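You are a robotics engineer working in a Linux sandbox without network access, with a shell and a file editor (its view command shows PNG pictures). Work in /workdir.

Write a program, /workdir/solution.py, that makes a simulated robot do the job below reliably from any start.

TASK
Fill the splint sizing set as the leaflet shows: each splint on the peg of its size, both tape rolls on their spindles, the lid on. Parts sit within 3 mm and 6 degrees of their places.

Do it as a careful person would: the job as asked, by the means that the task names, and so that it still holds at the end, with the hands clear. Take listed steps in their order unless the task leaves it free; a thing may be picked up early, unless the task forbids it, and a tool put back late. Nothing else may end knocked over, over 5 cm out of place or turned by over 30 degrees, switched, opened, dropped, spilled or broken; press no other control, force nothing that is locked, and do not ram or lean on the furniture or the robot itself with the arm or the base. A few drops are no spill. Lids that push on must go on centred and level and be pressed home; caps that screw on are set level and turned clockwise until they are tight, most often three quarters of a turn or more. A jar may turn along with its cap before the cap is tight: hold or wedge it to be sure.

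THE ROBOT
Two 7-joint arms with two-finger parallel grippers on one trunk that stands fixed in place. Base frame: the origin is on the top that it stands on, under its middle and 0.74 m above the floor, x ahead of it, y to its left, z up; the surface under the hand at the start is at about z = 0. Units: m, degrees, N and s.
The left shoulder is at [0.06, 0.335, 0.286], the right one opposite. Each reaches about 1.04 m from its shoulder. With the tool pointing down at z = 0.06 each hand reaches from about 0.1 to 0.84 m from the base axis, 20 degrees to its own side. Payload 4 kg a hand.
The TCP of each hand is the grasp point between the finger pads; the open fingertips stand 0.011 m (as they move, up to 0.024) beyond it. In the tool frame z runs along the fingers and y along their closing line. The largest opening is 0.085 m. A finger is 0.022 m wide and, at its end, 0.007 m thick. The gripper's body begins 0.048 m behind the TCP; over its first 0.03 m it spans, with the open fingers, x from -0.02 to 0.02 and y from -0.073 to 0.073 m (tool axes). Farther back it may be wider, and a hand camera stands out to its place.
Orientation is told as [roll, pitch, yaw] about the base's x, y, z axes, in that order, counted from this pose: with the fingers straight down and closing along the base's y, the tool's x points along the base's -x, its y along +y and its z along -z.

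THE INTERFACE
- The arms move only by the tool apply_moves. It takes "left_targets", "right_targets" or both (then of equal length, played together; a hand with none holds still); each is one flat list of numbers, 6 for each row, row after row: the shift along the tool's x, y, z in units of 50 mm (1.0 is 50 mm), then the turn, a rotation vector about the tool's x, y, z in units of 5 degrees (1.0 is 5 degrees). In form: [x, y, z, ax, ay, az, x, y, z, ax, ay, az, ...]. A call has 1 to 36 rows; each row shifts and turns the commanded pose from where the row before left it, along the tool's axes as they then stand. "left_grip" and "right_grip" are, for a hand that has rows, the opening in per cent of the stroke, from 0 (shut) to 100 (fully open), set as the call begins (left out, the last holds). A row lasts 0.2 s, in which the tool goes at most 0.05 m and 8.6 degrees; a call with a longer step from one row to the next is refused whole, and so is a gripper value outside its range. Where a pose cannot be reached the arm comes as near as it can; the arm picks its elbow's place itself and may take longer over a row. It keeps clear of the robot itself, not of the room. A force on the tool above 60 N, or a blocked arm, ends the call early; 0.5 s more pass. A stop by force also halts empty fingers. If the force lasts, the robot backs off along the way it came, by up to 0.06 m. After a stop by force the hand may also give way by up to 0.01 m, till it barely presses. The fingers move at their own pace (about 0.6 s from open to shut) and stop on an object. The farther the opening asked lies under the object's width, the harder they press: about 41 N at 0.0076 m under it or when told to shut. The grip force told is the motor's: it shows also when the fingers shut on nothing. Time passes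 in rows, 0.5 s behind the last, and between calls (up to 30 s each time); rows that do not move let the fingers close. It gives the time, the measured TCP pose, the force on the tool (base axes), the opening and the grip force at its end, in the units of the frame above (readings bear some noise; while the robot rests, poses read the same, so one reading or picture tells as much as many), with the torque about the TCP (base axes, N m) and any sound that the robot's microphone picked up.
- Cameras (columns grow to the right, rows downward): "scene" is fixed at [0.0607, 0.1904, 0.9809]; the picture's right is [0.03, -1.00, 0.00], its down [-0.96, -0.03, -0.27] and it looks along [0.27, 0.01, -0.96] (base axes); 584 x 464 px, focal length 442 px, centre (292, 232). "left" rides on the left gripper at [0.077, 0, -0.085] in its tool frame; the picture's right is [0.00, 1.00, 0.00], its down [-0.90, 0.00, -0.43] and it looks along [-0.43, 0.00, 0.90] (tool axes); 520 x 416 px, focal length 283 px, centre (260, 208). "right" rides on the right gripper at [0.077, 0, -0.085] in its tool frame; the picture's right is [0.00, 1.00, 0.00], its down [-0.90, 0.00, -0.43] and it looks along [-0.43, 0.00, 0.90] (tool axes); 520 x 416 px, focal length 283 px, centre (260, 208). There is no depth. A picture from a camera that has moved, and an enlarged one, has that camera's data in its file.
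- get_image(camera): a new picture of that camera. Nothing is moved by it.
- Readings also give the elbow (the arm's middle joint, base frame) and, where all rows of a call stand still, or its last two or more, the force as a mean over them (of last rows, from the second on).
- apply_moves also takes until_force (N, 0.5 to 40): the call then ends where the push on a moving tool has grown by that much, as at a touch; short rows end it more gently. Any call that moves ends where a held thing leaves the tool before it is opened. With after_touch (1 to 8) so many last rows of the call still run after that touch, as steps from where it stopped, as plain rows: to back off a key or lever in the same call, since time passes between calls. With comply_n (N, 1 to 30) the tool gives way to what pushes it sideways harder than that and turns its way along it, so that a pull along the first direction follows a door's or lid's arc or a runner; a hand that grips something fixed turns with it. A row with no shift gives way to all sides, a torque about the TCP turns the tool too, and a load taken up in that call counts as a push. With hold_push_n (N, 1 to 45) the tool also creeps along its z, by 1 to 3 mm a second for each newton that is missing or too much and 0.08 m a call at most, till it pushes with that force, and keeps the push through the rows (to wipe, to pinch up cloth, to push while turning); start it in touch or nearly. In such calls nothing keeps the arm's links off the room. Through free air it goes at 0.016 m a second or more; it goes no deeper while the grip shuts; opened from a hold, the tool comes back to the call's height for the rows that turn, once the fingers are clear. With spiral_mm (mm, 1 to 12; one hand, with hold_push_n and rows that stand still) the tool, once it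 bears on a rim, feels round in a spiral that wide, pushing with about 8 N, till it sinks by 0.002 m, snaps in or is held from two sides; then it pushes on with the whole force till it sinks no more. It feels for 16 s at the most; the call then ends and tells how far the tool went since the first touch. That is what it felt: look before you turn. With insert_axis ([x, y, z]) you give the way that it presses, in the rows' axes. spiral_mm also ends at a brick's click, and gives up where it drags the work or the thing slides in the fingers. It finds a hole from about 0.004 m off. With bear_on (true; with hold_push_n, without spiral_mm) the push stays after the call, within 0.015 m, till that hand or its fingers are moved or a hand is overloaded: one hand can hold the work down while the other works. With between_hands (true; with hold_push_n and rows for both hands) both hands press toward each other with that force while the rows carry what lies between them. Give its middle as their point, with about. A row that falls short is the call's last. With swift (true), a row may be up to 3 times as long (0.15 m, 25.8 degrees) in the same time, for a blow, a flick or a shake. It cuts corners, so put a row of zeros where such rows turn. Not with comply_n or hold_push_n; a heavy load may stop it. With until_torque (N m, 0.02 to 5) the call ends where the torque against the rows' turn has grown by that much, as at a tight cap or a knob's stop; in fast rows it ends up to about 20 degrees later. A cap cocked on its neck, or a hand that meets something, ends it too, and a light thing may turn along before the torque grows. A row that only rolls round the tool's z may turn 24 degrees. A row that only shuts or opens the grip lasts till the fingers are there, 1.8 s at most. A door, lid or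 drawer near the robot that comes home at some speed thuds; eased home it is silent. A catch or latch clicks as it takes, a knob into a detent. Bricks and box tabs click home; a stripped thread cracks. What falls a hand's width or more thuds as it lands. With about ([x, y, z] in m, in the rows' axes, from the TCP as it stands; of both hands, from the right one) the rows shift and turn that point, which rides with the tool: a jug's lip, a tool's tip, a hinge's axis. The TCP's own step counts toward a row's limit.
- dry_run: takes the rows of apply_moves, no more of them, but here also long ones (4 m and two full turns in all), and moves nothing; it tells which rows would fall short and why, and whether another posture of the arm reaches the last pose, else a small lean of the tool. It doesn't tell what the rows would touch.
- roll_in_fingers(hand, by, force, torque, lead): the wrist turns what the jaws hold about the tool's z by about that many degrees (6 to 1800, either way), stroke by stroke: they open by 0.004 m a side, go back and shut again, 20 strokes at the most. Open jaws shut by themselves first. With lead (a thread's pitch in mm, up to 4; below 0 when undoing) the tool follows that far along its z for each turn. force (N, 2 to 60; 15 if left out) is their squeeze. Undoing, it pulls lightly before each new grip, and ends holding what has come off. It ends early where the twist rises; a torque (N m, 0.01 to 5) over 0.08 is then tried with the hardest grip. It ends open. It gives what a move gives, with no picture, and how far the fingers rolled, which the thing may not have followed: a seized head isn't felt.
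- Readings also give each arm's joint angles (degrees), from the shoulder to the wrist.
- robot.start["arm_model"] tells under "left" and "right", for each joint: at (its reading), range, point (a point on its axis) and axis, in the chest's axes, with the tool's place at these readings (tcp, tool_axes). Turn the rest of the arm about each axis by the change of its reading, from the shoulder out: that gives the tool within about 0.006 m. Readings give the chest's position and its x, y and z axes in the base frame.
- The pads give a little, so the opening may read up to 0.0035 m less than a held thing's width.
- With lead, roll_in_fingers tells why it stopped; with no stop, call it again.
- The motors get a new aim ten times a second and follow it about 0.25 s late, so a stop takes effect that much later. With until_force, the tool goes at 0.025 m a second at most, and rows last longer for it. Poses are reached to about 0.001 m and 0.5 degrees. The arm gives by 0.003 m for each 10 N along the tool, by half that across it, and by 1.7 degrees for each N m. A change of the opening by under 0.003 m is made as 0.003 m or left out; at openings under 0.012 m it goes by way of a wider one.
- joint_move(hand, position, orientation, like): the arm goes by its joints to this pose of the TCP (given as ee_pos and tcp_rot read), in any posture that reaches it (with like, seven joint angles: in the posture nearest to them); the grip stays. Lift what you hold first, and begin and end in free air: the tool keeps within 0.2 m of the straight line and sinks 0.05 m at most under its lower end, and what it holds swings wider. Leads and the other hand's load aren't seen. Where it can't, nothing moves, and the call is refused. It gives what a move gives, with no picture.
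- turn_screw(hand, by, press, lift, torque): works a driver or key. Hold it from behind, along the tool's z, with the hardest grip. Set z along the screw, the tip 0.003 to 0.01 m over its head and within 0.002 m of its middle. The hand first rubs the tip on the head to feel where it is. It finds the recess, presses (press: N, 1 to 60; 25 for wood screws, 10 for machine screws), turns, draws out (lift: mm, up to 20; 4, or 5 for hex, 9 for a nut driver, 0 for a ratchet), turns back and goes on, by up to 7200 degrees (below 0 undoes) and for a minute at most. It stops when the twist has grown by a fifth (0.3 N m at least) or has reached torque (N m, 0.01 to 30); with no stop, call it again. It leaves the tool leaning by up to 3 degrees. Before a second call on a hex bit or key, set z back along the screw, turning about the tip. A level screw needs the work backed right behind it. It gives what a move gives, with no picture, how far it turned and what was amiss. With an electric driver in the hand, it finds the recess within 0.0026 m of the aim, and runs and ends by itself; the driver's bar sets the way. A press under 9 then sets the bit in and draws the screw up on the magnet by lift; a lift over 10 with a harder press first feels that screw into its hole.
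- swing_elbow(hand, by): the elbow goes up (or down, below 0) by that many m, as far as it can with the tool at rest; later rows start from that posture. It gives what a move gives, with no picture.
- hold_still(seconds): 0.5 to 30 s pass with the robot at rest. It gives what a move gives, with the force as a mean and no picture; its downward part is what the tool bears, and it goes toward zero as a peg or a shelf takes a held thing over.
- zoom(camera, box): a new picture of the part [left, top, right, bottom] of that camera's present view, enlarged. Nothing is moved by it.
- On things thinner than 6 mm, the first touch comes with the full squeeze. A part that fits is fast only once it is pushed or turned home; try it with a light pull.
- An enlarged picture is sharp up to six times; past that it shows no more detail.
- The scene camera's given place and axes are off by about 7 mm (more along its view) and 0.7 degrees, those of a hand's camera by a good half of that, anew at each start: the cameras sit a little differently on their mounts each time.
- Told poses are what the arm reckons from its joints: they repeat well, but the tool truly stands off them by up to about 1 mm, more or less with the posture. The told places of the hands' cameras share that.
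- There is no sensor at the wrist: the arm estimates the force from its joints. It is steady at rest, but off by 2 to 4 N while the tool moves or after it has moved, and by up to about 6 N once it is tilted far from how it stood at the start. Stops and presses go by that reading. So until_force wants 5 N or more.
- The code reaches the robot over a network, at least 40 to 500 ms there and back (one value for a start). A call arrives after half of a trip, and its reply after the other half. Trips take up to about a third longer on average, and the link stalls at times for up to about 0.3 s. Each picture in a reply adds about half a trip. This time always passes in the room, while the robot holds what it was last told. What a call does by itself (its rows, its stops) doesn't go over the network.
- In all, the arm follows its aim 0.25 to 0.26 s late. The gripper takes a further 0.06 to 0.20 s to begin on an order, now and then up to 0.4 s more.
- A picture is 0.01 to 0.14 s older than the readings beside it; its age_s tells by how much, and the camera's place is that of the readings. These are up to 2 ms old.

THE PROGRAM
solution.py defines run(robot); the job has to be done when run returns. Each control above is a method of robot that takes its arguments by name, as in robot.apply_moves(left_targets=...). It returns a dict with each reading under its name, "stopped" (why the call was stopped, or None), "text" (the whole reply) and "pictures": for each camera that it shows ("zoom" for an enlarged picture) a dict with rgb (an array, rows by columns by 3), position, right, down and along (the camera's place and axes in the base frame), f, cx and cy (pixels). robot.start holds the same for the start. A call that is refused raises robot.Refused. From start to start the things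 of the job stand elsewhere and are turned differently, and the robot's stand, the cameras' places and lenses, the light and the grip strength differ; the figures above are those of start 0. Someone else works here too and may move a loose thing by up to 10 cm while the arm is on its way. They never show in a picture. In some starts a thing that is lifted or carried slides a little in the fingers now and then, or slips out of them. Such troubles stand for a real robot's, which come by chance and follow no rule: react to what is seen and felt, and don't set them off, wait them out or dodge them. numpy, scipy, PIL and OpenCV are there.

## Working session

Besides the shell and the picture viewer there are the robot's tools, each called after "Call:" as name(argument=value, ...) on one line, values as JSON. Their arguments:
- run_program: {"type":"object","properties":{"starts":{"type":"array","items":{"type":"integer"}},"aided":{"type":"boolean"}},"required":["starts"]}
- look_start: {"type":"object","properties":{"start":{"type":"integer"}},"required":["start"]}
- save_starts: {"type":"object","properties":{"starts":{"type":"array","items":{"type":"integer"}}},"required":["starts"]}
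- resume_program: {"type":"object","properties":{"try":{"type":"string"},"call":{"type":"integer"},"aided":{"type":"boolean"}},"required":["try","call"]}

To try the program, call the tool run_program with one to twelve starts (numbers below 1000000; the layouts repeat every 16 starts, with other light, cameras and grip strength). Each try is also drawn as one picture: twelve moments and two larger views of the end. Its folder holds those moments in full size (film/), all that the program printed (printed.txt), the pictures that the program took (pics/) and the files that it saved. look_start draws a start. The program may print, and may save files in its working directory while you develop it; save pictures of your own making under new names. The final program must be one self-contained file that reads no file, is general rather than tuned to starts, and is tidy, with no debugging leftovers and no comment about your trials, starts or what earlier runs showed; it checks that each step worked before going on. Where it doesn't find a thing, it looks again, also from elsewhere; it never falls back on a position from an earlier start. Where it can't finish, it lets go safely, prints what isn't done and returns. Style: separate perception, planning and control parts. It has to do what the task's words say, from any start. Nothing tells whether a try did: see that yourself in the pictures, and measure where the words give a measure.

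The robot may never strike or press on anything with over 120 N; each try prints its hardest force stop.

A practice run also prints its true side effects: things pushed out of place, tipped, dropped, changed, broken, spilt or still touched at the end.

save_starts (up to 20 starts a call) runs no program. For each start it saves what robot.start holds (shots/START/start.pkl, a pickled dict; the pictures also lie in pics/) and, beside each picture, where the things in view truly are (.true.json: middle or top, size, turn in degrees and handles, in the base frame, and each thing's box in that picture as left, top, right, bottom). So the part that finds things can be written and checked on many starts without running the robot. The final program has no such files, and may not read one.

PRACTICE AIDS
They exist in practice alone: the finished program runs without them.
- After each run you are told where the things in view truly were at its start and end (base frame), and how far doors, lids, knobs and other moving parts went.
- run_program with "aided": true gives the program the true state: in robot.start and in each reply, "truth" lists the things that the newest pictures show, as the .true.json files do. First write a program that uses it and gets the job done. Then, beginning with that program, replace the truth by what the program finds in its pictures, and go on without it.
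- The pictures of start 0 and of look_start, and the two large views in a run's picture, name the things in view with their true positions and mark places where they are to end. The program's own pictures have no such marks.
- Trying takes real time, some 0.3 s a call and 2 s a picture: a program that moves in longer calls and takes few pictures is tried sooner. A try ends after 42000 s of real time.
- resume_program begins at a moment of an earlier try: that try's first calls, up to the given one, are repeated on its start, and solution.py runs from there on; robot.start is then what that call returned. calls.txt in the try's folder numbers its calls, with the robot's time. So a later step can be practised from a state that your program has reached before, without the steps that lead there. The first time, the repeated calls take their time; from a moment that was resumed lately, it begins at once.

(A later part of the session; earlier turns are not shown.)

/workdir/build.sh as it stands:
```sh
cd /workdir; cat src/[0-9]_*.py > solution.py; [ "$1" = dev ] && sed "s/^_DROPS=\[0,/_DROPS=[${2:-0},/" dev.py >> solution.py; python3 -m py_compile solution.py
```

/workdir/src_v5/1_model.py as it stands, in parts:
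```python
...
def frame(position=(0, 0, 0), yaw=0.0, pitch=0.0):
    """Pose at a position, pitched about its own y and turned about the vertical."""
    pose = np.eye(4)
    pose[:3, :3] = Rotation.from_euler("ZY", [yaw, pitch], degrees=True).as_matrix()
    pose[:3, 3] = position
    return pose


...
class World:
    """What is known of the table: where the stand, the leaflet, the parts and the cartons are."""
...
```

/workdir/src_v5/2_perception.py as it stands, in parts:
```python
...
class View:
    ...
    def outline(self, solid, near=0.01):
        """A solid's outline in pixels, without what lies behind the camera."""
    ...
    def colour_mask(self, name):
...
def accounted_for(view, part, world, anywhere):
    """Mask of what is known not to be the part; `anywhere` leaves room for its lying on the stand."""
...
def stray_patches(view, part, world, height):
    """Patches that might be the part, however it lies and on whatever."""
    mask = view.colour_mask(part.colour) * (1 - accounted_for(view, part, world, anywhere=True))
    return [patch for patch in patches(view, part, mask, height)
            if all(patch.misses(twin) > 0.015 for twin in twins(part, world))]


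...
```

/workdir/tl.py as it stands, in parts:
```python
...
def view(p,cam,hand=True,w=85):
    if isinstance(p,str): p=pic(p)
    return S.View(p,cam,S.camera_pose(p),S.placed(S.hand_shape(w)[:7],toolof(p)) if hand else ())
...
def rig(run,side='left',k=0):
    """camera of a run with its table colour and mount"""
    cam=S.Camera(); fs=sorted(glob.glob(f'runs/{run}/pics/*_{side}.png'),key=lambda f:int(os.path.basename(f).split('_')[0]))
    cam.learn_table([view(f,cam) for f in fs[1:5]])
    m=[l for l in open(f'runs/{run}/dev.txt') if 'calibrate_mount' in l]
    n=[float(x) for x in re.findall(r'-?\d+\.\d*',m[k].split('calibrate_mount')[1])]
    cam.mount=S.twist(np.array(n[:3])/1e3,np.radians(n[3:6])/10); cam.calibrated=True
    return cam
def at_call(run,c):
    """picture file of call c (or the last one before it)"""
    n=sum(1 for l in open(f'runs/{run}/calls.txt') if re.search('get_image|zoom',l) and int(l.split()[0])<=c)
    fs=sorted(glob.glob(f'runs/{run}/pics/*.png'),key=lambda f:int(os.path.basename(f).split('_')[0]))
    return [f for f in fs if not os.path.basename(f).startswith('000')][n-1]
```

```bash
cd /workdir; cat tl.py; cat dev.py | head -120; ls runs/023_start94 runs/023_start94/pics | head -30; cat runs/023_start94/printed.txt | head -40
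```

```text
import json,glob,time,sys,pickle,numpy as np
from PIL import Image
import solution as S
np.set_printoptions(precision=4,suppress=True,linewidth=170)
def pic(f):
    j=json.load(open(f[:-4]+'.json'));j['rgb']=np.array(Image.open(f).convert('RGB'));return j
def toolof(p):
    c=S.camera_pose(p);a=np.radians(25.53);M=np.eye(4);M[:3,:3]=np.array([[0,1,0],[-np.cos(a),0,-np.sin(a)],[-np.sin(a),0,np.cos(a)]]).T;M[:3,3]=S.CAMERA_IN_TOOL
    return c@np.linalg.inv(M)
def view(p,cam,hand=True,w=85):
    if isinstance(p,str): p=pic(p)
    return S.View(p,cam,S.camera_pose(p),S.placed(S.hand_shape(w)[:7],toolof(p)) if hand else ())
def truth(s): return json.load(open(f'/workdir/shots/{s%16}/pics/000_scene.true.json'))['things']
def overlay(v,solids,sc=2):
    import cv2
    im=cv2.resize(v.smooth.clip(0,255).astype(np.uint8),None,fx=sc,fy=sc,interpolation=cv2.INTER_CUBIC)
    for s in solids: cv2.polylines(im,[np.round((v.outline(s)+.5)*sc-.5).astype(np.int32)],True,(255,0,255),1)
    return im
import re,os
def rig(run,side='left',k=0):
    """camera of a run with its table colour and mount"""
    cam=S.Camera(); fs=sorted(glob.glob(f'runs/{run}/pics/*_{side}.png'),key=lambda f:int(os.path.basename(f).split('_')[0]))
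    cam.learn_table([view(f,cam) for f in fs[1:5]])
    m=[l for l in open(f'runs/{run}/dev.txt') if 'calibrate_mount' in l]
    n=[float(x) for x in re.findall(r'-?\d+\.\d*',m[k].split('calibrate_mount')[1])]
    cam.mount=S.twist(np.array(n[:3])/1e3,np.radians(n[3:6])/10); cam.calibrated=True
    return cam
def at_call(run,c):
    """picture file of call c (or the last one before it)"""
    n=sum(1 for l in open(f'runs/{run}/calls.txt') if re.search('get_image|zoom',l) and int(l.split()[0])<=c)
    fs=sorted(glob.glob(f'runs/{run}/pics/*.png'),key=lambda f:int(os.path.basename(f).split('_')[0]))
    return [f for f in fs if not os.path.basename(f).startswith('000')][n-1]


# ---------------- DEV LAYER ----------------
import time as _time, sys as _sys, pickle as _pickle
np.set_printoptions(precision=1, suppress=True, linewidth=200)
_T=[0.0]; _N=[0]; _LOG=open('dev.txt','w'); _TRUE={}; _JOB=[None]; _LAST={}
def _log(*a): print(f'[{_T[0]:.0f}s c{_N[0]}]',*a,file=_LOG,flush=True)
def _p(pose): return 'None' if pose is None else f'{pose[:3,3]*1e3} y{yaw_of(pose):.1f} t{tilt_of(pose):.1f}'
def lean_of(tool):
    along = -tool[:3, 2]
    return np.degrees(np.arctan2(along @ heading(yaw_of(tool)), along[2]))
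def _key(t):
    n=t['name']
    if 'splint' in n: return n.split()[0]
    if 'tape' in n: return 'tape'
    return {'sizing set lid':'navy','sizing stand':'stand'}.get(n,n)
def _truth(r):
    tr=r.get('truth')
    if not tr: return
    things=[t for t in (tr['things'] if isinstance(tr,dict) else tr) if 'centre' in t]
    tapes=[t for t in things if 'tape' in t['name']]
    for t in things:
        k=_key(t); c=np.array(t['centre'])
        if k=='tape':
            if len(tapes)==2: k='tape%d'%[x is t for x in tapes].index(True)
            else: k=min([x for x in ('tape0','tape1') if x in _TRUE] or ['tape0'],key=lambda x:np.linalg.norm(_TRUE[x][0]-c) if x in _TRUE else 0)
        old=_TRUE.get(k); _TRUE[k]=(c,t['yaw'],t['tilt'])
        J=_JOB[0]; held=[a.load.colour for a in J.robot.arms.values() if a.load is not None] if J else []
        if held: _LAST['held']=held[0]
        if old is not None and not k.startswith(_LAST.get('held','?')):
            if np.linalg.norm(old[0]-c)>.0019 or abs(wrap(old[1]-t['yaw']))>1.5 or abs(old[2]-t['tilt'])>1.5:
                _log('## TRUTH moved',k,old[0]*1e3,old[1:],'->',c*1e3,t['yaw'],t['tilt'])
def _err(p,pose):
    m=carry(pose,UP*p.height/2); ks=[k for k in _TRUE if k.startswith(p.colour)]
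    if not ks: return ''
    c,y,t=min((_TRUE[k] for k in ks),key=lambda x:np.linalg.norm(x[0]-m))
    return f' | true-est {(c-m)*1e3} y{wrap(y-yaw_of(pose)):.0f} tilt {t}/{tilt_of(pose):.0f}'
class _Spy:
    def __init__(s,r): s._r=r; s.start=r.start; s.Refused=r.Refused; _truth(r.start)
    def __getattr__(s,n):
        f=getattr(s._r,n)
        def g(**k):
            try: r=f(**k)
            except s._r.Refused as e: _log('REFUSED',n,e); raise
            if _N[0]>1600: raise SystemExit('too many calls')
            _N[0]+=1; _T[0]=r.get('t',_T[0]) or _T[0]
            if r.get('stopped'): _log('  stop:',n,r['stopped'][:130])
            if n=='dry_run' and 'every row' not in r['text']: _log('  dry:',r['text'][:300])
            if r.get('sound') or 'hear' in r['text'] or 'thud' in r['text']: _log('  sound:',r.get('sound'),[l for l in r['text'].split('\n') if 'hear' in l or 'thud' in l])
            if n in('get_image','zoom'): _truth(r)
            return r
        return g
def _wrap(owner,name,show):
    f=owner[name] if isinstance(owner,dict) else getattr(owner,name)
    def g(*a,**k):
        try: r=f(*a,**k)
        except Setback as e: _log('  !!',name,e) if name=='advance' else _log('  ~',name,e); raise
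        except Exception as e:
            import traceback; _log('  !!ERR',traceback.format_exc()); raise
        m=show(r,*a,**k)
        if m: _log(name,m)
        return r
    if isinstance(owner,dict): owner[name]=g
    else: setattr(owner,name,staticmethod(g) if isinstance(owner.__dict__[name],staticmethod) else g)
_G=globals()
_f=lambda r:f'{_p(r.pose)} sup {r.support:.2f} seen {r.seen:.2f}'
_wrap(Job,'__init__',lambda r,s,*a:_JOB.__setitem__(0,s))
_wrap(_G,'fit_stand',lambda r,*a,**k:_f(r))
_wrap(_G,'fit_lid',lambda r,v,w,*a,**k:_f(r)+_err(w.lid,r.pose))
_wrap(_G,'fit_resting',lambda r,v,p,*a:p.colour+' '+_f(r)+_err(p,r.pose))
_wrap(_G,'fit_on_post',lambda r,v,p,w:p.colour+f' d{(r.pose-w.seat_of(p))[:3,3]*1e3} sup {r.support:.2f} seen {r.seen:.2f} col {colour_share(v,p,r.pose):.2f}'+_err(p,r.pose))
def _held(r,v,p,tool,hold,*a,**k):
    h=inverse(tool)@r.pose; m=UP*p.height/2 if p.kind!='lid' else UP*.082
    return f'{p.colour} d{(carry(h,m)-carry(hold,m))*1e3} rot{Rotation.from_matrix(h[:3,:3]@hold[:3,:3].T).as_rotvec(degrees=True)} sup {r.support:.2f} seen {r.seen:.2f} col {colour_share(v,p,r.pose):.2f}'+_err(p,tool@hold)
_wrap(_G,'fit_held',_held)
_wrap(_G,'best_spin',lambda r,s:f'{None if r is None else round(wrap(r),1)} max {s.max():.1f}')
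_best=best_spin
def _spin(r,v,p,w):
    if p.colour not in _TRUE: return ''
    ty=_TRUE[p.colour][1]; b=_best(r); e=v.eye-p.middle
    return f'SPIN {p.colour} post {int(w.on_stand(p))} off {wrap(bearing(v,p.middle)-ty+90):.0f} elev {np.degrees(np.arctan2(np.hypot(*e[:2]),e[2])):.0f} max {r.max():.1f} err {None if b is None else round(wrap(b-ty),1)}'
_wrap(_G,'spin_scores',_spin)
_wrap(_G,'calibrate_mount',lambda r,c,*a:f'{c.mount[:3,3]*1e3} {Rotation.from_matrix(c.mount[:3,:3]).as_rotvec(degrees=True)*10}/10 {_p(r)}')
_wrap(Planner,'transfer',lambda r,s,p,*a:f'== {p.name} '+('None' if r is None else f'{r.side} yaw {yaw_of(r.grasp):.0f} lean {lean_of(r.grasp):.0f} open {r.opening*1e3:.0f} {'TIGHT ' if r.tight else ''}{'ENDWISE ' if p.width_in(inverse(r.grasp)@p.pose)!=p.width else ''}spin {r.spin} goal {_p(r.goal)}'))
_wrap(Looking,'survey',lambda r,s:' '.join([_p(s.world.stand),'leaf',_p(s.world.leaflet)]+[p.colour+str(None if p.pose is None else (p.pose[:2,3]*1e3).round()) for p in s.world.parts]))
_wrap(Arm,'feel_towards',lambda r,s,g,*a,**k:f'short {r*1e3:.1f} err{(s.tool-g)[:3,3]*1e3}')
_wrap(Arm,'set_opening',lambda r,s,o:f'{o*1e3:.1f} -> {s.opening*1e3:.1f} F {s.squeeze}')
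_wrap(Robot,'drive',lambda r,s,a,g,*b:f'{a.side} {(g[:3,3]*1e3).round()} y{yaw_of(g):.0f} l{lean_of(g):.0f} roll {a.roll:.0f} elb {np.linalg.norm(a.elbow-Posture(a.side,a.tool).elbow[0])*1e3:.0f}'+(f' w {a.opening*1e3:.1f} F {a.squeeze}' if a.load else ''))
_wrap(World,'in_place',lambda r,s,p:f'{p.name} {r} {_p(inverse(s.seat_of(p))@p.pose)}' if s.on_stand(p) else '')
_wrap(_G,'fit_fallen',lambda r,f,v,p,w:p.colour+' '+_f(r)+_err(p,r.pose))
_wrap(Looking,'examine',lambda r,s,p:f'{p.colour} {r}')
_wrap(Looking,'guesses',lambda r,*a:str([(g[:2,3]*1e3).round() for g in r]))
_wrap(Looking,'review',lambda r,s:'#R flagged '+str([p.colour for p in s.world.parts[:-1] if not p.seated]))
_wrap(Job,'advance',lambda *a,**k:'')
_wrap(Arm,'turn_joints',lambda r,s,g,a:f'{s.side} -> {s.angles} want {a} err{(s.tool-g)[:3,3]*1e3}')
_wrap(Planner,'untwist',lambda r,*a:f'from {a[-2]} '+('NONE' if r is None else f'rise {(r[0]-a[-3])[2,3]:.2f}'))
_wrap(Robot,'back_out',lambda r,s,a:str(a.dead_ends))
_wrap(Job,'make_room',lambda r,s,p:f'#R {p.colour} {r}')
_settle0=Arm.settle
def _settle(s):
    t=s.tool; _settle0(s); _LAST['settle']=(s.tool-t)[:3,3]*1e3
Arm.settle=_settle
_DROPS=[0,0.35]
_drive0=Robot.drive; _RNG=[None]
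def _dropdrive(s,arm,goal,opening=None):
    if _RNG[0] is None: _RNG[0]=np.random.default_rng(int(np.asarray(s.robot.start['pictures']['scene']['rgb']).sum()))
    if arm.load is not None and _DROPS[0]>0 and apart(arm.aim,goal)>.05 and _RNG[0].random()<_DROPS[1]:
        path=s.planner.route(s.obstacles(arm),arm.aim,goal,arm.roll,arm.points)
        if path and len(path)>3 and arm.reaches(path[:10]):
            k=int(_RNG[0].integers(1,min(8,len(path)-1))); _DROPS[0]-=1
            arm.move(path[:k]); arm.follow(path[k:k+2],arm.load_width+3*MM)
            raise Setback(f'FORCED DROP {arm.load.colour} at {(path[k][:3,3]*1e3).round()}')
    return _drive0(s,arm,goal,opening)
Robot.drive=_dropdrive
_run=run
def run(robot):
    t=_time.process_time(); _run(_Spy(robot)); _log('END cpu',round(_time.process_time()-t))
    for k,v in _TRUE.items(): _log('TRUE',k,v[0]*1e3,v[1:])
runs/023_start94:
calls.txt
dev.txt
film
film.png
pics
printed.txt
solution.py

runs/023_start94/pics:
000_left.json
000_left.png
000_right.json
000_right.png
000_scene.json
000_scene.png
004_left.json
004_left.png
008_left.json
008_left.png
012_left.json
012_left.png
015_left.json
015_left.png
020_right.json
020_right.png
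024_right.json
024_right.png
028_right.json
028_right.png
black splint (size 8): FORCED DROP black at [487. 215. 131.]
black splint (size 8): the black splint (size 8) cannot be found
green splint (size 7): FORCED DROP green at [634. 223. 131.]
blue splint (size 6): the blue splint (size 6) does not go on
blue splint (size 6): the blue splint (size 6) does not go on
blue splint (size 6): the blue splint (size 6) does not go on
blue splint (size 6): the blue splint (size 6) does not go on
blue splint (size 6): the blue splint (size 6) does not go on
blue splint (size 6): the blue splint (size 6) does not go on
blue splint (size 6): the blue splint (size 6) does not go on
blue splint (size 6): the blue splint (size 6) does not go on
blue splint (size 6): the blue splint (size 6) does not go on
blue splint (size 6): the blue splint (size 6) does not go on
blue splint (size 6): the blue splint (size 6) does not go on
blue splint (size 6): the blue splint (size 6) does not go on
purple splint (size 5): the left arm was stopped (stopped in row 2 (left hand): the held thing left the tool; the commanded pose is now the measured one)
too many calls
```

```bash
cd /workdir; sed -n 1,140p runs/023_start94/dev.txt | cut -c1-220
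```

```text
[36s c27] survey [365. 220.   0.] y-132.0 t0.0 leaf [593.7 -33.9   0. ] y-134.2 t0.0 black[590. 303.] green[677. 240.] blue[213. -45.] purple[140. 198.] red[578. 393.] orange[301. -55.] yellow[203.  97.] white[293. 302.]
[45s c29] untwist from [ 56.9  -4.5 -43.5  93.4  -3.   89.7   3.2] rise 0.00
[48s c30] turn_joints right -> [ 22.2  -2.3 -11.5  92.4  -0.7  89.9   0.7] want [10.  -2.   0.  92.2  0.  89.7 -0.1] err[-0.3  0.4  0.1]
[48s c30] drive right [ 355. -278.  396.] y-170 l0 roll 1 elb 8
[51s c32] untwist from [ 19.2  42.5 -33.6  78.5  17.7  65.9  90.8] rise 0.00
[54s c33] turn_joints left -> [  1.2  38.2  -0.6  78.8  -5.7  64.7 108.6] want [  0.9  38.1   0.   79.   -6.3  64.6 108.9] err[ 0.2 -0.4 -0.4]
[54s c33] drive left [592. 308. 166.] y75 l6 roll 109 elb 8
[56s c35] drive left [368. 221. 171.] y30 l6 roll 132 elb 30
[57s c37] fit_stand [364.8 223.7   2.4] y-132.4 t0.2 sup 0.93 seen 0.80
[62s c39] drive left [362. 221. 171.] y150 l6 roll 16 elb 1
[63s c41] fit_stand [365.5 220.    2.1] y-132.4 t0.2 sup 0.96 seen 0.82
[68s c43] drive left [365. 217. 171.] y-90 l6 roll -109 elb 42
[69s c45] fit_stand [368.5 222.4   2.6] y-132.5 t0.3 sup 0.97 seen 0.84
[69s c45] calibrate_mount [-1.2 -0.6  2.3] [-0.3 -2.  -0.6]/10 [366.2 222.    0. ] y-132.5 t0.0
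[72s c47] drive left [589. 297. 166.] y-105 l6 roll -72 elb 56
[73s c50] fit_resting black [591.3 300.5   0. ] y0.0 t0.0 sup 0.90 seen 1.00 | true-est [-0.3  0.5 -0.1] y-24 tilt 0/0
[73s c50] best_spin None max 0.0
[73s c50] spin_scores SPIN black post 0 off -169 elev 15 max 0.0 err None
[73s c50] best_spin None max 0.0
[73s c50] best_spin None max 0.0
[78s c52] drive left [587. 304. 166.] y135 l6 roll 41 elb 39
[80s c55] fit_resting black [591.4 300.1   0. ] y-0.0 t0.0 sup 0.94 seen 1.00 | true-est [-0.4  0.9 -0.1] y-24 tilt 0/0
[80s c55] best_spin -24.7 max 7.3
[80s c55] spin_scores SPIN black post 0 off 69 elev 15 max 7.3 err -0.7
[80s c55] best_spin -24.7 max 7.3
[80s c55] transfer == black splint (size 8) left yaw 125 lean -0 open 41 spin 0 goal [364.1 175.2  22. ] y-132.5 t0.0
[82s c57] drive left [591. 300. 122.] y125 l-0 roll 44 elb 40
[83s c60] fit_resting black [591.3 300.3   0. ] y-24.7 t0.0 sup 0.98 seen 1.00 | true-est [-0.3  0.7 -0.1] y1 tilt 0/0
[90s c63] feel_towards short -0.8 err[-0.3 -0.1 -0.8]
[92s c64] set_opening 25.3 -> 29.5 F 18.6
[93s c67] fit_held black d[-0.  -0.2  0.1] rot[-0.3 -1.4 -0. ] sup 0.95 seen 0.53 col 0.55 | true-est [-0.2  0.7 -0.1] y1 tilt 0/0
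[100s c72]   !! advance FORCED DROP black at [487. 215. 131.]
[101s c74] untwist from [ 13.6  33.5 -39.5  97.6  17.5  59.1 104.2] rise 0.00
[104s c75] turn_joints left -> [-10.6  27.5  -2.1  98.7  -5.   57.1 125.2] want [-12.4  27.4   0.   98.7  -6.   57.2 126. ] err[ 0.2  0.6 -0.3]
[104s c75] drive left [475. 210. 166.] y45 l6 roll 125 elb 12
[105s c77] fit_lid [481.2 115.2  -0.1] y46.2 t0.0 sup 1.00 seen 1.00 | true-est [ 0.8 -0.2  0.6] y180 tilt 0/0
[110s c80] drive left [428. 206. 166.] y165 l6 roll 10 elb 44
[111s c82] fit_lid [481.4 114.4  -0.1] y46.1 t0.0 sup 1.00 seen 1.00 | true-est [0.6 0.6 0.6] y180 tilt 0/0
[111s c83] fit_fallen black [417.5 189.8  22.5] y39.2 t64.5 sup 0.40 seen 1.00 | true-est [24.8 25.2  1.8] y-165 tilt 96/64
[117s c85] untwist from [-64.1  34.5  62.2 105.6 -27.8  62.1 -96.5] rise 0.00
[120s c86] turn_joints left -> [ -24.2   24.     1.6  104.     5.    56.1 -130.7] want [ -23.2   23.9    0.   104.2    5.8   55.8 -131.6] err[-0.2  0.1  0.3]
[120s c86] drive left [435. 197. 169.] y-75 l6 roll -131 elb 3
[122s c88] fit_lid [482.1 114.2  -0. ] y46.0 t0.0 sup 1.00 seen 0.88 | true-est [-0.1  0.8  0.5] y-180 tilt 0/0
[122s c89] fit_fallen black [462.3 222.8  58.9] y-153.0 t112.2 sup 0.36 seen 1.00 | true-est [ 20.   20.8 -12.7] y27 tilt 96/112
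[125s c91] drive left [448. 208. 186.] y-60 l6 roll -140 elb 5
[126s c93] fit_lid [481.6 114.8  -0. ] y46.0 t0.0 sup 1.00 seen 1.00 | true-est [0.4 0.2 0.5] y180 tilt 0/0
[126s c94] fit_fallen black [470.4 234.5  54. ] y-148.5 t106.0 sup 0.31 seen 1.00 | true-est [ 11.4  11.9 -10.5] y22 tilt 96/106
[126s c94] examine black False
[129s c96] drive left [473. 202. 166.] y-60 l6 roll -139 elb 7
[130s c98] fit_lid [488.6 121.9  -0. ] y46.2 t0.0 sup 0.65 seen 0.85 | true-est [-6.6 -6.9  0.5] y180 tilt 0/0
[130s c99] fit_resting black [473.8 210.5   0. ] y-86.5 t0.0 sup 0.24 seen 1.00 | true-est [-13.8  21.5   8.9] y-40 tilt 96/0
[134s c101] drive left [427. 163. 152.] y-135 l30 roll -123 elb 10
[136s c104] fit_resting black [467.6 220.4   0. ] y-86.5 t0.0 sup 0.32 seen 1.00 | true-est [-7.6 11.6  8.9] y-40 tilt 96/0
[136s c105] fit_resting black [466.2 207.9   0. ] y-86.5 t0.0 sup 0.54 seen 1.00 | true-est [-6.2 24.1  8.9] y-40 tilt 96/0
[136s c105] best_spin None max 1.1
[136s c105] spin_scores SPIN black post 0 off 87 elev 9 max 1.1 err None
[136s c105] best_spin None max 1.1
[136s c105] best_spin None max 1.1
[139s c107] drive left [432. 208. 162.] y180 l18 roll -51 elb 38
[140s c109] fit_lid [481.5 114.9  -0.1] y46.2 t0.0 sup 1.00 seen 1.00 | true-est [0.5 0.1 0.6] y180 tilt 0/0
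[140s c110] fit_resting black [461.5 207.8   0. ] y-86.5 t0.0 sup 0.42 seen 1.00 | true-est [-1.5 24.2  8.9] y-40 tilt 96/0
[143s c112] untwist from [ 27.7  19.5 -48.  125.4  24.9  25.2  -7.5] rise 0.00
[146s c113] turn_joints left -> [-10.   13.   -0.9 126.4 -13.9  24.   31. ] want [-11.1  13.    0.  126.6 -14.2  23.9  31. ] err[ 0.  -0.3  0.3]
[146s c113] drive left [436. 225. 162.] y150 l18 roll 31 elb 7
[147s c115] fit_lid [481.1 114.5  -0.1] y46.0 t0.0 sup 1.00 seen 1.00 | true-est [0.9 0.5 0.6] y-180 tilt 0/0
[147s c116] fit_resting black [461.5 207.    0. ] y-86.5 t0.0 sup 0.45 seen 1.00 | true-est [-1.5 25.   8.9] y-40 tilt 96/0
[147s c116] guesses [array([430., 199.])]
[150s c118] drive left [425. 202. 166.] y150 l6 roll 15 elb 0
[151s c120] fit_lid [481.4 114.3  -0.1] y46.1 t0.0 sup 1.00 seen 1.00 | true-est [0.6 0.7 0.6] y180 tilt 0/0
[151s c121] fit_resting black [427.1 206.2   0. ] y-0.0 t0.0 sup 0.54 seen 1.00 | true-est [32.9 25.8  8.9] y-126 tilt 96/0
[153s c123] drive left [425. 202. 166.] y150 l6 roll 15 elb 0
[154s c125] fit_lid [481.4 114.2  -0.1] y46.1 t0.0 sup 1.00 seen 1.00 | true-est [0.6 0.8 0.6] y180 tilt 0/0
[159s c128] drive left [435. 200. 166.] y30 l6 roll 124 elb 67
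[160s c130] fit_lid [481.2 114.8  -0. ] y45.8 t0.0 sup 1.00 seen 1.00 | true-est [0.8 0.2 0.5] y-180 tilt 0/0
[160s c131] fit_fallen black [443.5 227.8  79. ] y-90.7 t63.1 sup 0.47 seen 1.00 | true-est [ 19.7  28.2 -55.3] y-35 tilt 96/63
[165s c133] drive left [441. 263. 218.] y90 l30 roll 114 elb 48
[166s c135] fit_lid [481.9 115.   -0.1] y46.2 t0.0 sup 1.00 seen 1.00 | true-est [0.1 0.  0.6] y180 tilt 0/0
[166s c136] fit_fallen black [443.6 226.7  80.3] y-101.3 t64.7 sup 0.39 seen 1.00 | true-est [ 20.9  29.4 -55.9] y-25 tilt 96/65
[171s c138] untwist from [  7.1  24.9 -32.5  94.9  10.   69.  137.3] rise 0.00
[173s c139] turn_joints left -> [-15.5  21.2   0.1  95.9  -3.4  68.2 151.2] want [-15.6  21.2   0.   95.9  -3.3  68.1 150.7] err[-0.1 -0.2  0.3]
[173s c139] drive left [445. 206. 227.] y15 l6 roll 151 elb 6
[175s c141] fit_lid [481.4 114.9  -0. ] y46.1 t0.0 sup 1.00 seen 1.00 | true-est [0.6 0.1 0.5] y180 tilt 0/0
[175s c142] fit_fallen black [444.9 225.5  80.8] y-112.8 t52.9 sup 0.39 seen 1.00 | true-est [ 21.6  27.1 -61.1] y-13 tilt 96/53
[175s c142] examine black False
[178s c144] drive left [437. 200. 274.] y15 l6 roll 150 elb 7
[179s c146] fit_lid [481.3 114.8  -0. ] y46.1 t0.0 sup 1.00 seen 1.00 | true-est [0.7 0.2 0.5] y180 tilt 0/0
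[179s c146] guesses [array([459., 229.]), array([230., 352.])]
[182s c148] drive left [465. 230. 166.] y15 l6 roll 156 elb 4
[183s c150] fit_lid [481.1 114.8  -0. ] y46.0 t0.0 sup 1.00 seen 1.00 | true-est [0.9 0.2 0.5] y180 tilt 0/0
[183s c151] fit_resting black [460.2 234.9   0. ] y-0.0 t0.0 sup 0.23 seen 1.00 | true-est [-0.2 -2.9  8.9] y-126 tilt 96/0
[185s c153] drive left [465. 230. 166.] y15 l6 roll 155 elb 4
[186s c155] fit_lid [481.1 114.7  -0. ] y46.0 t0.0 sup 1.00 seen 1.00 | true-est [0.9 0.3 0.5] y180 tilt 0/0
[191s c158] drive left [457. 234. 166.] y135 l6 roll 52 elb 53
[192s c160] fit_lid [481.3 114.6  -0.1] y46.0 t0.0 sup 1.00 seen 1.00 | true-est [0.7 0.4 0.6] y180 tilt 0/0
[192s c161] fit_fallen black [451.5 189.9  91.5] y104.6 t109.8 sup 0.46 seen 1.00 | true-est [ 15.2  17.5 -46.3] y129 tilt 96/110
[198s c163] untwist from [-68.4  29.3  67.9 102.2 -22.9  66.3 -69.3] rise 0.00
[202s c164] turn_joints left -> [ -22.8   18.4    0.8  100.5    6.3   62.1 -100.1] want [ -22.6   18.4    0.   100.6    6.8   61.9 -100.9] err[ 0.1 -0.1  0.4]
[202s c164] drive left [445. 205. 225.] y-105 l6 roll -100 elb 4
[203s c167] fit_fallen black [463.6 238.2  59.2] y-125.4 t67.1 sup 0.36 seen 1.00 | true-est [  9.8  14.9 -33.7] y-1 tilt 96/67
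[207s c169] drive left [450. 213. 208.] y-90 l6 roll -112 elb 2
[208s c171] fit_lid [481.6 114.8  -0. ] y45.8 t0.0 sup 1.00 seen 0.90 | true-est [0.4 0.2 0.5] y-180 tilt 0/0
[208s c172] fit_fallen black [460.9 243.6  44.7] y-106.0 t56.4 sup 0.35 seen 1.00 | true-est [  7.5   9.4 -23.7] y-20 tilt 96/56
[208s c172] examine black False
[212s c174] drive left [234. 350. 166.] y-30 l6 roll -153 elb 9
[214s c177] fit_resting black [229.  358.5   0. ] y-0.0 t0.0 sup 0.62 seen 1.00 | true-est [ 231.  -126.5    8.9] y-126 tilt 96/0
[216s c179] drive left [234. 350. 166.] y-30 l6 roll -152 elb 9
[222s c183] untwist from [-34.9 -20.8  26.7 137.5  15.4  57.3 -47.3] rise 0.00
[224s c184] turn_joints left -> [  4.9 -16.9   0.1 136.7   3.1  54.8 -26.9] want [  4.4 -16.9   0.  136.8   3.1  54.7 -27.3] err[0.4 0.2 0.2]
[224s c184] drive left [238. 357. 224.] y-150 l6 roll -27 elb 5
[226s c186] examine black False
[229s c188] drive left [496. 200. 274.] y165 l6 roll -5 elb 21
[230s c190] fit_lid [481.4 114.9  -0. ] y46.1 t0.0 sup 1.00 seen 1.00 | true-est [0.6 0.1 0.5] y180 tilt 0/0
[230s c190] guesses [array([445., 218.]), array([522.,  49.])]
[233s c192] drive left [517.  51. 166.] y150 l6 roll -9 elb 39
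[234s c195] fit_resting black [525.   43.7   0. ] y0.0 t0.0 sup 0.24 seen 1.00 | true-est [-65.  188.3   8.9] y-126 tilt 96/0
[236s c197] drive left [517.  51. 166.] y150 l6 roll -8 elb 39
[242s c201] untwist from [ -6.2  46.  -41.4  75.5  24.2  69.   87.7] rise 0.00
[245s c202] turn_joints left -> [-26.3  39.5  -2.   76.2  -4.8  66.1 109.2] want [-27.5  39.4   0.   76.3  -6.2  66.1 110. ] err[0.1 0.1 0.3]
[245s c202] drive left [526.  52. 166.] y45 l6 roll 109 elb 11
[246s c204] examine black False
[249s c206] drive left [466. 292. 263.] y90 l30 roll 119 elb 0
[251s c208] fit_lid [481.  114.6  -0. ] y46.0 t0.0 sup 1.00 seen 1.00 | true-est [1.  0.4 0.5] y-180 tilt 0/0
[251s c208] guesses [array([469., 215.])]
[251s c209] guesses [array([462., 216.]), array([448., 220.]), array([ 493., -271.])]
[257s c211] drive left [ 515. -192.  280.] y75 l30 roll 72 elb 13
[258s c214] fit_resting black [ 490.7 -268.     0. ] y0.0 t0.0 sup 0.16 seen 1.00 | true-est [-30.7 500.    8.9] y-126 tilt 96/0
[260s c216] drive left [ 515. -192.  280.] y75 l30 roll 72 elb 14
[274s c223] untwist from [37.9 -6.8 55.8 93.7  5.5 89.9 -6.8] rise 0.00
[277s c224] turn_joints left -> [86.9 -2.5 12.7 92.6  0.6 89.7 -0.5] want [100.1  -2.1   0.   92.3  -0.   89.7  -0. ] err[-0.3  0.   0.2]
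[277s c224] drive left [  8. 625. 396.] y-80 l0 roll -0 elb 9
[280s c226] drive right [ 478. -245.  280.] y-165 l30 roll -10 elb 5
[285s c228] drive right [365. 219. 171.] y-120 l6 roll 3 elb 16
[286s c230] fit_stand [369.7 224.3   8.6] y-132.1 t0.3 sup 0.94 seen 0.84
[291s c232] drive right [365. 225. 171.] y120 l6 roll 115 elb 43
[292s c234] fit_stand [366.6 217.4   8.3] y-132.1 t0.4 sup 0.91 seen 0.81
[295s c236] drive right [303. 222. 157.] y180 l30 roll 85 elb 67
[296s c238] fit_stand [366.3 219.7   9.5] y-132.1 t0.3 sup 0.92 seen 0.80
[296s c238] calibrate_mount [-2.5 -0.3  9.2] [-2.8  1.3  0.7]/10 [366.1 221.7   0. ] y-132.1 t0.0
[302s c240] drive right [ 478. -245.  280.] y-165 l30 roll -9 elb 7
[306s c244] drive right [ 475. -224.  280.] y180 l30 roll 35 elb 3
```

```bash
cd /workdir; sh build.sh; cat > t24.py <<'E'
from tl import *
import cv2
run='023_start94'; cam=rig(run)
w=S.World(); w.stand=S.frame((.3662,.222,0),-132.5); w.lid.pose=S.frame((.4815,.115,0),46)
p=w.parts[0]
rows=[]
for cs in ((77,82,88,93),(150,155,160,171)):
  ims=[]
  for c in cs:
    f=at_call(run,c); v=view(f,cam,w=60); print(f)
    im=v.smooth.clip(0,255).astype(np.uint8).copy()
    m=v.colour_mask('black')*(1-S.accounted_for(v,p,w,True))
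    im2=im.copy(); im2[m>0]=(255,0,0)
    for q in S.stray_patches(v,p,w,.02): cv2.polylines(im2,[q.outline.astype(np.int32)],True,(255,255,0),1)
    ims.append(np.vstack([im,im2]))
  rows.append(np.hstack(ims))
Image.fromarray(rows[0]).save('m.png')
E
python3 t24.py
```

```text
runs/023_start94/pics/094_left.png
runs/023_start94/pics/100_left.png
runs/023_start94/pics/107_left.png
runs/023_start94/pics/113_left.png
runs/023_start94/pics/176_left.png
runs/023_start94/pics/182_left.png
runs/023_start94/pics/187_left.png
runs/023_start94/pics/200_left.png
```

View /workdir/m.png

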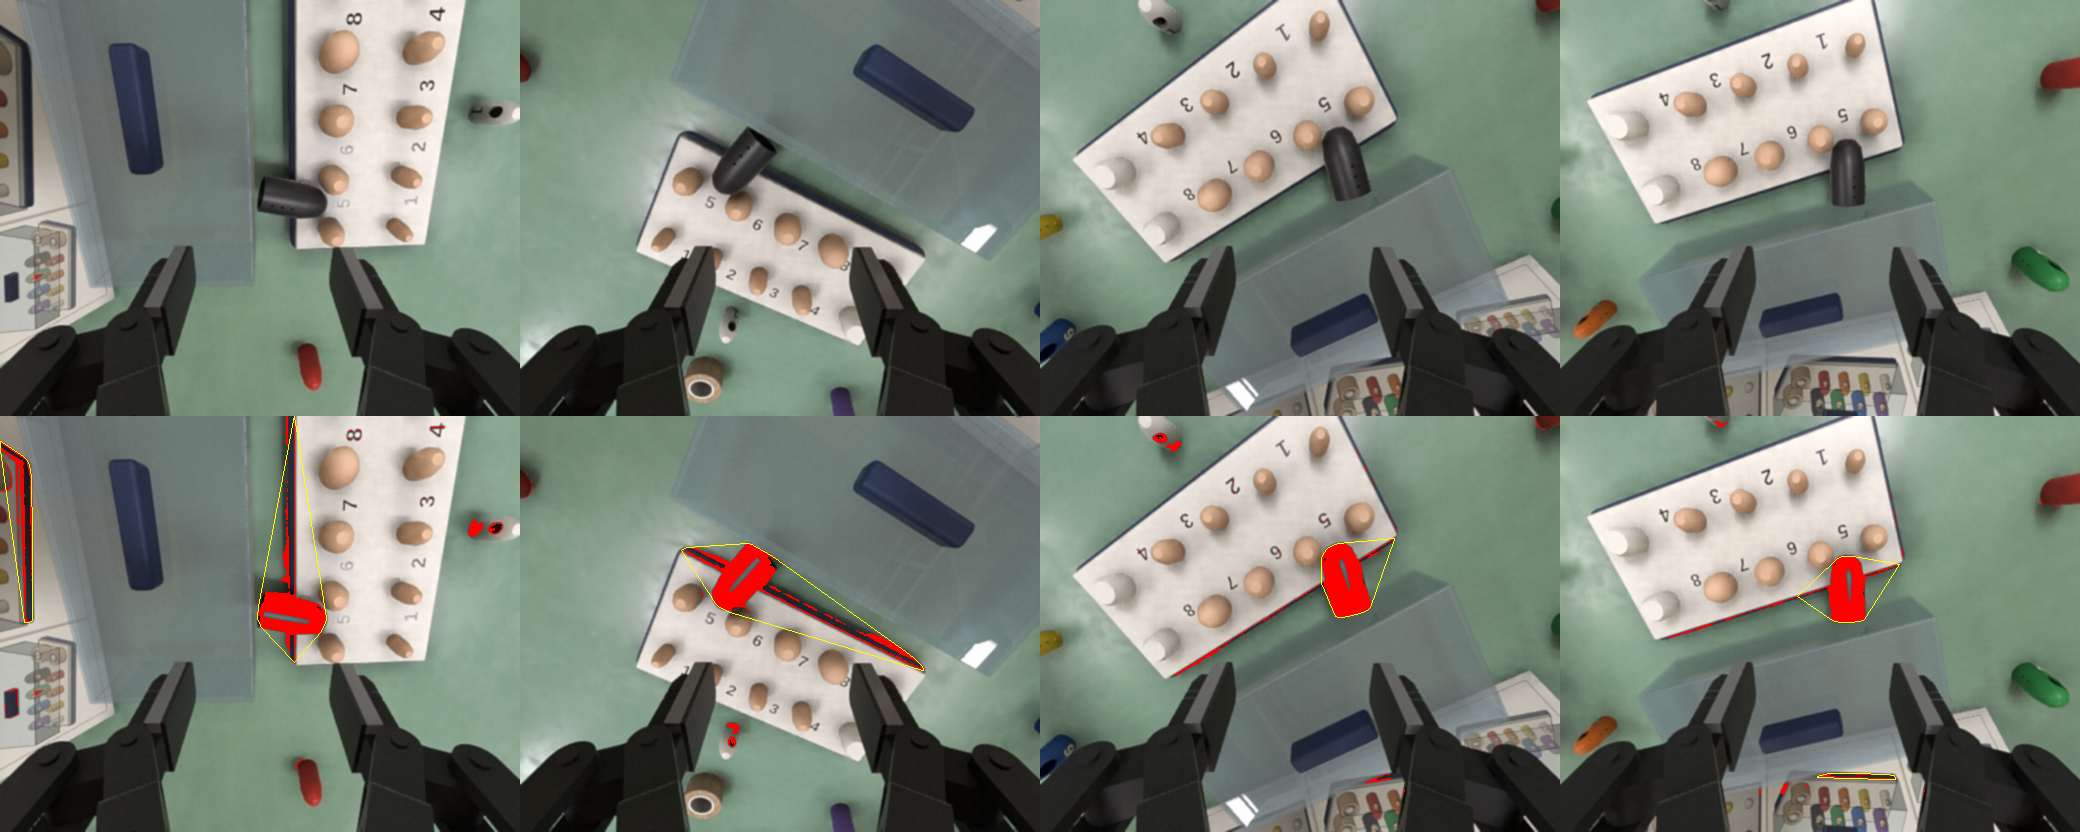

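```bash
cd /workdir; grep -n "white" runs/023_start84/dev.txt | cut -c1-200 | head -90; grep calibrate_mount runs/023_start84/dev.txt
```

```text
1:[35s c27] survey [355. 210.   0.] y-135.0 t0.0 leaf [591.  -41.2   0. ] y-132.5 t0.0 black[302. 387.] green[651. 236.] blue[142. 183.] purple[205. 219.] red[238. 411.] orange[154.  33.] yellow[248. 
37:[101s c77] ## TRUTH moved white [512. 311.  20.] (78.0, 0) -> [507. 303.  20.] 73.0 0
62:[150s c127] fit_resting white [506.6 302.8   0. ] y-0.0 t0.0 sup 0.98 seen 1.00 | true-est [0.4 0.2 0.5] y73 tilt 0/0
64:[150s c127] spin_scores SPIN white post 0 off 155 elev 14 max 0.1 err None
70:[159s c133] fit_resting white [506.4 302.9   0. ] y0.0 t0.0 sup 0.83 seen 1.00 | true-est [0.6 0.1 0.5] y73 tilt 0/0
72:[159s c133] spin_scores SPIN white post 0 off 35 elev 14 max 12.6 err -0.3
74:[159s c133] transfer == white splint (size 1) left yaw -125 lean -0 open 24 TIGHT spin None goal [570. 470.   0.] y100.0 t0.0
76:[167s c138] fit_resting white [506.6 302.7   0. ] y72.7 t0.0 sup 0.75 seen 1.00 | true-est [0.4 0.3 0.5] y0 tilt 0/0
79:[176s c145] fit_held white d[3.3 0.4 2.1] rot[0.1 8.9 0. ] sup 0.51 seen 0.67 col 0.60 | true-est [-0.2  0.7  0.5] y0 tilt 0/0
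427:[744s c621] examine white False
429:[747s c626] fit_resting white [683. 511.   0.] y100.3 t0.0 sup 0.70 seen 0.74 | true-est [  8.    5.  -10.5] y10 tilt 90/0
431:[747s c626] spin_scores SPIN white post 0 off 167 elev 16 max 4.0 err None
435:[750s c631] fit_resting white [700.7 519.1   0. ] y100.3 t0.0 sup 0.59 seen 1.00 | true-est [ -9.7  -3.1 -10.5] y10 tilt 90/0
437:[750s c631] spin_scores SPIN white post 0 off -5 elev 10 max 3.4 err 1.5
439:[750s c631] transfer == white splint (size 1) left yaw 70 lean 0 open 30 spin 0 goal [407.1 303.   22. ] y-134.6 t0.0
443:[759s c637] fit_resting white [699.9 513.9   0. ] y111.5 t0.0 sup 0.58 seen 1.00 | true-est [ -8.9   2.1 -10.5] y-2 tilt 90/0
446:[766s c640]   !! advance the fingers met something at the white splint (size 1)
447:[768s c644] fit_resting white [696.9 512.3   0. ] y111.5 t0.0 sup 0.57 seen 1.00 | true-est [ -5.9   4.7 -10.5] y-2 tilt 90/0
449:[768s c644] spin_scores SPIN white post 0 off -126 elev 21 max 5.1 err -93.5
451:[768s c644] transfer == white splint (size 1) left yaw 52 lean 0 open 30 spin 0 goal [407.1 303.   22. ] y-134.6 t0.0
453:[772s c649] fit_resting white [698.  514.4   0. ] y16.5 t0.0 sup 0.64 seen 1.00 | true-est [ -7.    2.6 -10.5] y94 tilt 90/0
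456:[779s c652]   !! advance the fingers met something at the white splint (size 1)
457:[782s c655] ## TRUTH moved white [691. 517.   9.] (110.0, 90) -> [693. 515.   9.] 114.0 90
458:[782s c656] fit_resting white [700.1 512.5   0. ] y16.5 t0.0 sup 0.51 seen 1.00 | true-est [ -7.1   2.5 -10.5] y98 tilt 90/0
460:[782s c656] spin_scores SPIN white post 0 off -152 elev 21 max 3.6 err None
464:[788s c661] fit_resting white [703.6 514.    0. ] y16.5 t0.0 sup 0.50 seen 1.00 | true-est [-10.6   1.  -10.5] y98 tilt 90/0
466:[788s c661] spin_scores SPIN white post 0 off -38 elev 14 max 3.0 err None
472:[797s c667] fit_resting white [702.9 518.6   0. ] y16.5 t0.0 sup 0.65 seen 1.00 | true-est [ -9.9  -3.6 -10.5] y98 tilt 90/0
474:[797s c667] spin_scores SPIN white post 0 off 85 elev 13 max 6.1 err 89.8
476:[797s c667] transfer == white splint (size 1) left yaw -102 lean 8 open 30 spin 0 goal [407.1 303.   22. ] y-134.6 t0.0
478:[800s c672] fit_resting white [703.6 518.7   0. ] y-156.2 t0.0 sup 0.67 seen 1.00 | true-est [-10.6  -3.7 -10.5] y-90 tilt 90/0
481:[806s c675]   !! advance the fingers met something at the white splint (size 1)
486:[819s c687] fit_fallen white [710.1 533.9  66. ] y-149.5 t118.7 sup 0.56 seen 1.00 | true-est [ -2.1 -10.6 -47.6] y-97 tilt 90/119
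488:[824s c692] fit_fallen white [682.3 512.2  63. ] y32.7 t108.4 sup 0.46 seen 1.00 | true-est [ -4.9  -7.3 -47.8] y81 tilt 90/108
490:[830s c697] fit_fallen white [684.1 521.6  90.3] y20.9 t135.8 sup 0.46 seen 1.00 | true-est [ -4.2 -10.3 -67.2] y93 tilt 90/136
491:[830s c697] examine white False
492:[832s c700] fit_resting white [703.9 514.6   0. ] y-156.2 t0.0 sup 0.44 seen 1.00 | true-est [-10.9   0.4 -10.5] y-90 tilt 90/0
494:[838s c705] fit_resting white [703.  517.7   0. ] y-156.2 t0.0 sup 0.59 seen 1.00 | true-est [-10.   -2.7 -10.5] y-90 tilt 90/0
496:[838s c705] spin_scores SPIN white post 0 off 25 elev 15 max 3.1 err None
500:[843s c710] fit_resting white [702.2 518.6   0. ] y-156.2 t0.0 sup 0.55 seen 1.00 | true-est [ -9.2  -3.6 -10.5] y-90 tilt 90/0
502:[843s c710] spin_scores SPIN white post 0 off 137 elev 9 max 10.5 err 90.8
504:[843s c710] transfer == white splint (size 1) left yaw 73 lean -16 open 30 spin 0 goal [407.1 303.   22. ] y-134.6 t0.0
506:[849s c715] fit_resting white [641.8 470.1   0. ] y-155.2 t0.0 sup 0.23 seen 1.00 | true-est [ 51.2  44.9 -10.5] y-91 tilt 90/0
507:[849s c716] fit_resting white [702.8 512.    0. ] y-155.2 t0.0 sup 0.46 seen 1.00 | true-est [ -9.8   3.  -10.5] y-91 tilt 90/0
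508:[849s c716]   !! advance the white splint (size 1) does not show where it was
509:[851s c719] fit_resting white [643.4 470.1   0. ] y-155.2 t0.0 sup 0.24 seen 1.00 | true-est [ 49.6  44.9 -10.5] y-91 tilt 90/0
510:[851s c720] fit_resting white [702.8 512.2   0. ] y-155.2 t0.0 sup 0.40 seen 1.00 | true-est [ -9.8   2.8 -10.5] y-91 tilt 90/0
512:[857s c725] fit_resting white [699.8 516.5   0. ] y-155.2 t0.0 sup 0.55 seen 1.00 | true-est [ -6.8  -1.5 -10.5] y-91 tilt 90/0
514:[857s c725] spin_scores SPIN white post 0 off -4 elev 15 max 5.1 err 78.6
516:[857s c725] transfer == white splint (size 1) left yaw 145 lean 0 open 30 spin 0 goal [407.1 303.   22. ] y-134.6 t0.0
518:[862s c730] fit_resting white [705.4 513.6   0. ] y-167.4 t0.0 sup 0.55 seen 1.00 | true-est [-12.4   1.4 -10.5] y-79 tilt 90/0
519:[862s c730]   !! advance the white splint (size 1) has been moved
520:[864s c733] fit_resting white [691.3 506.6   0. ] y-167.4 t0.0 sup 0.60 seen 1.00 | true-est [  1.7   8.4 -10.5] y-79 tilt 90/0
522:[864s c733] spin_scores SPIN white post 0 off -46 elev 22 max 8.1 err -101.2
524:[864s c733] transfer == white splint (size 1) left yaw -41 lean 0 open 30 spin 0 goal [407.1 303.   22. ] y-134.6 t0.0
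528:[873s c739] fit_resting white [698.9 522.3   0. ] y12.8 t0.0 sup 0.68 seen 1.00 | true-est [ -5.9  -7.3 -10.5] y101 tilt 90/0
529:[873s c739]   !! advance the white splint (size 1) has been moved
532:[883s c749] fit_fallen white [711.4 522.6   9.7] y-156.3 t90.9 sup 0.94 seen 1.00 | true-est [-0.5  0.3 -0.4] y-90 tilt 90/91
533:[883s c749] examine white True
534:[885s c752] fit_resting white [711.2 522.4   9.7] y-156.5 t90.9 sup 0.89 seen 1.00 | true-est [-0.3  0.4 -0.4] y-90 tilt 90/91
535:[885s c752] transfer == white splint (size 1) left yaw -156 lean 17 open 30 spin None goal [573.4 489.3   9.7] y-100.0 t90.9
537:[888s c757] fit_resting white [711.6 522.4   9.7] y-156.4 t90.9 sup 1.00 seen 1.00 | true-est [-0.7  0.4 -0.4] y-90 tilt 90/91
540:[898s c764] fit_held white d[-1.6  0.2  0.9] rot[-0.   4.9  0.1] sup 0.81 seen 0.53 col 0.48 | true-est [-0.7  0.4 -0.4] y-91 tilt 90/91
542:[905s c771] fit_held white d[ 1.1 -0.  -0.3] rot[-0.  -4.3  0.1] sup 0.90 seen 0.54 col 0.83 | true-est [0.3 2.  0.7] y-85 tilt 85/91
545:[916s c779] fit_resting white [574.1 488.4   9.7] y-100.5 t90.9 sup 0.99 seen 1.00 | true-est [-0.6 -0.2 -0.4] y-90 tilt 90/91
546:[916s c779] transfer == white splint (size 1) left yaw -100 lean 47 open 30 spin None goal [510. 500.   0.] y-80.0 t0.0
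550:[922s c785] fit_resting white [573.9 488.2   9.7] y-100.4 t90.9 sup 0.96 seen 1.00 | true-est [-0.4  0.  -0.4] y-90 tilt 90/91
553:[931s c792] fit_held white d[-0.2  0.1  0.8] rot[ 0.1 -1.8 -0. ] sup 0.96 seen 0.50 col 0.81 | true-est [-0.1 -0.  -0.4] y-90 tilt 90/91
557:[942s c800] fit_held white d[-0.6  0.2  1.5] rot[ 0.  -1.2 -0. ] sup 0.98 seen 0.51 col 0.33 | true-est [-0.3  0.  -0.2] y-45 tilt 1/0
560:[954s c808] fit_resting white [509.6 498.5   0. ] y-80.0 t0.0 sup 0.95 seen 1.00 | true-est [-0.6  1.5  0.5] y-45 tilt 0/0
562:[954s c808] spin_scores SPIN white post 0 off -44 elev 63 max 17.6 err 0.1
564:[954s c808] transfer == white splint (size 1) left yaw -101 lean 0 open 30 spin 0 goal [407.1 303.   22. ] y-134.6 t0.0
566:[958s c813] fit_resting white [509.5 499.4   0. ] y-124.9 t0.0 sup 1.00 seen 1.00 | true-est [-0.5  0.6  0.5] y-0 tilt 0/0
569:[967s c820] fit_held white d[ 1.   0.1 -1.2] rot[-0.1 -1.8 -0. ] sup 1.00 seen 0.48 col 0.70 | true-est [-0.4  0.6  0.5] y-0 tilt 0/0
571:[974s c827] fit_held white d[ 0.4  0.1 -0.5] rot[-0.  -1.2 -0. ] sup 0.95 seen 0.48 col 0.73 | true-est [-0.3  0.7  0.4] y1 tilt 0/0
576:[984s c835] fit_on_post white d[ 0.9 -0.3  0. ] sup 0.99 seen 1.00 col 0.98 | true-est [0.4 1.2 0.5] y0 tilt 0/0
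578:[984s c835] spin_scores SPIN white post 1 off -62 elev 22 max 8.3 err -0.1
580:[984s c835] in_place white splint (size 1) True [-0.4  0.8  0. ] y0.1 t0.0
581:[984s c835] in_place white splint (size 1) True [-0.4  0.8  0. ] y0.1 t0.0
659:[1077s c922] fit_on_post white d[ 0.1 -0.2  0. ] sup 0.96 seen 1.00 col 0.99 | true-est [1.3 0.2 0.5] y-0 tilt 0/0
661:[1077s c922] spin_scores SPIN white post 1 off 68 elev 16 max 3.7 err 0.6
663:[1077s c922] in_place white splint (size 1) True [0.1 0.2 0. ] y0.2 t0.0
686:[1110s c951] TRUE white [408. 303.  42.] (-135.0, 0)
[67s c45] calibrate_mount [-3.1  2.9  6.9] [-0.1  2.   1.1]/10 [354.6 210.5   0. ] y-135.4 t0.0
[513s c423] calibrate_mount [1.5 1.6 2.5] [-0.6 -1.8  0.6]/10 [354.6 210.6   0. ] y-134.6 t0.0
```

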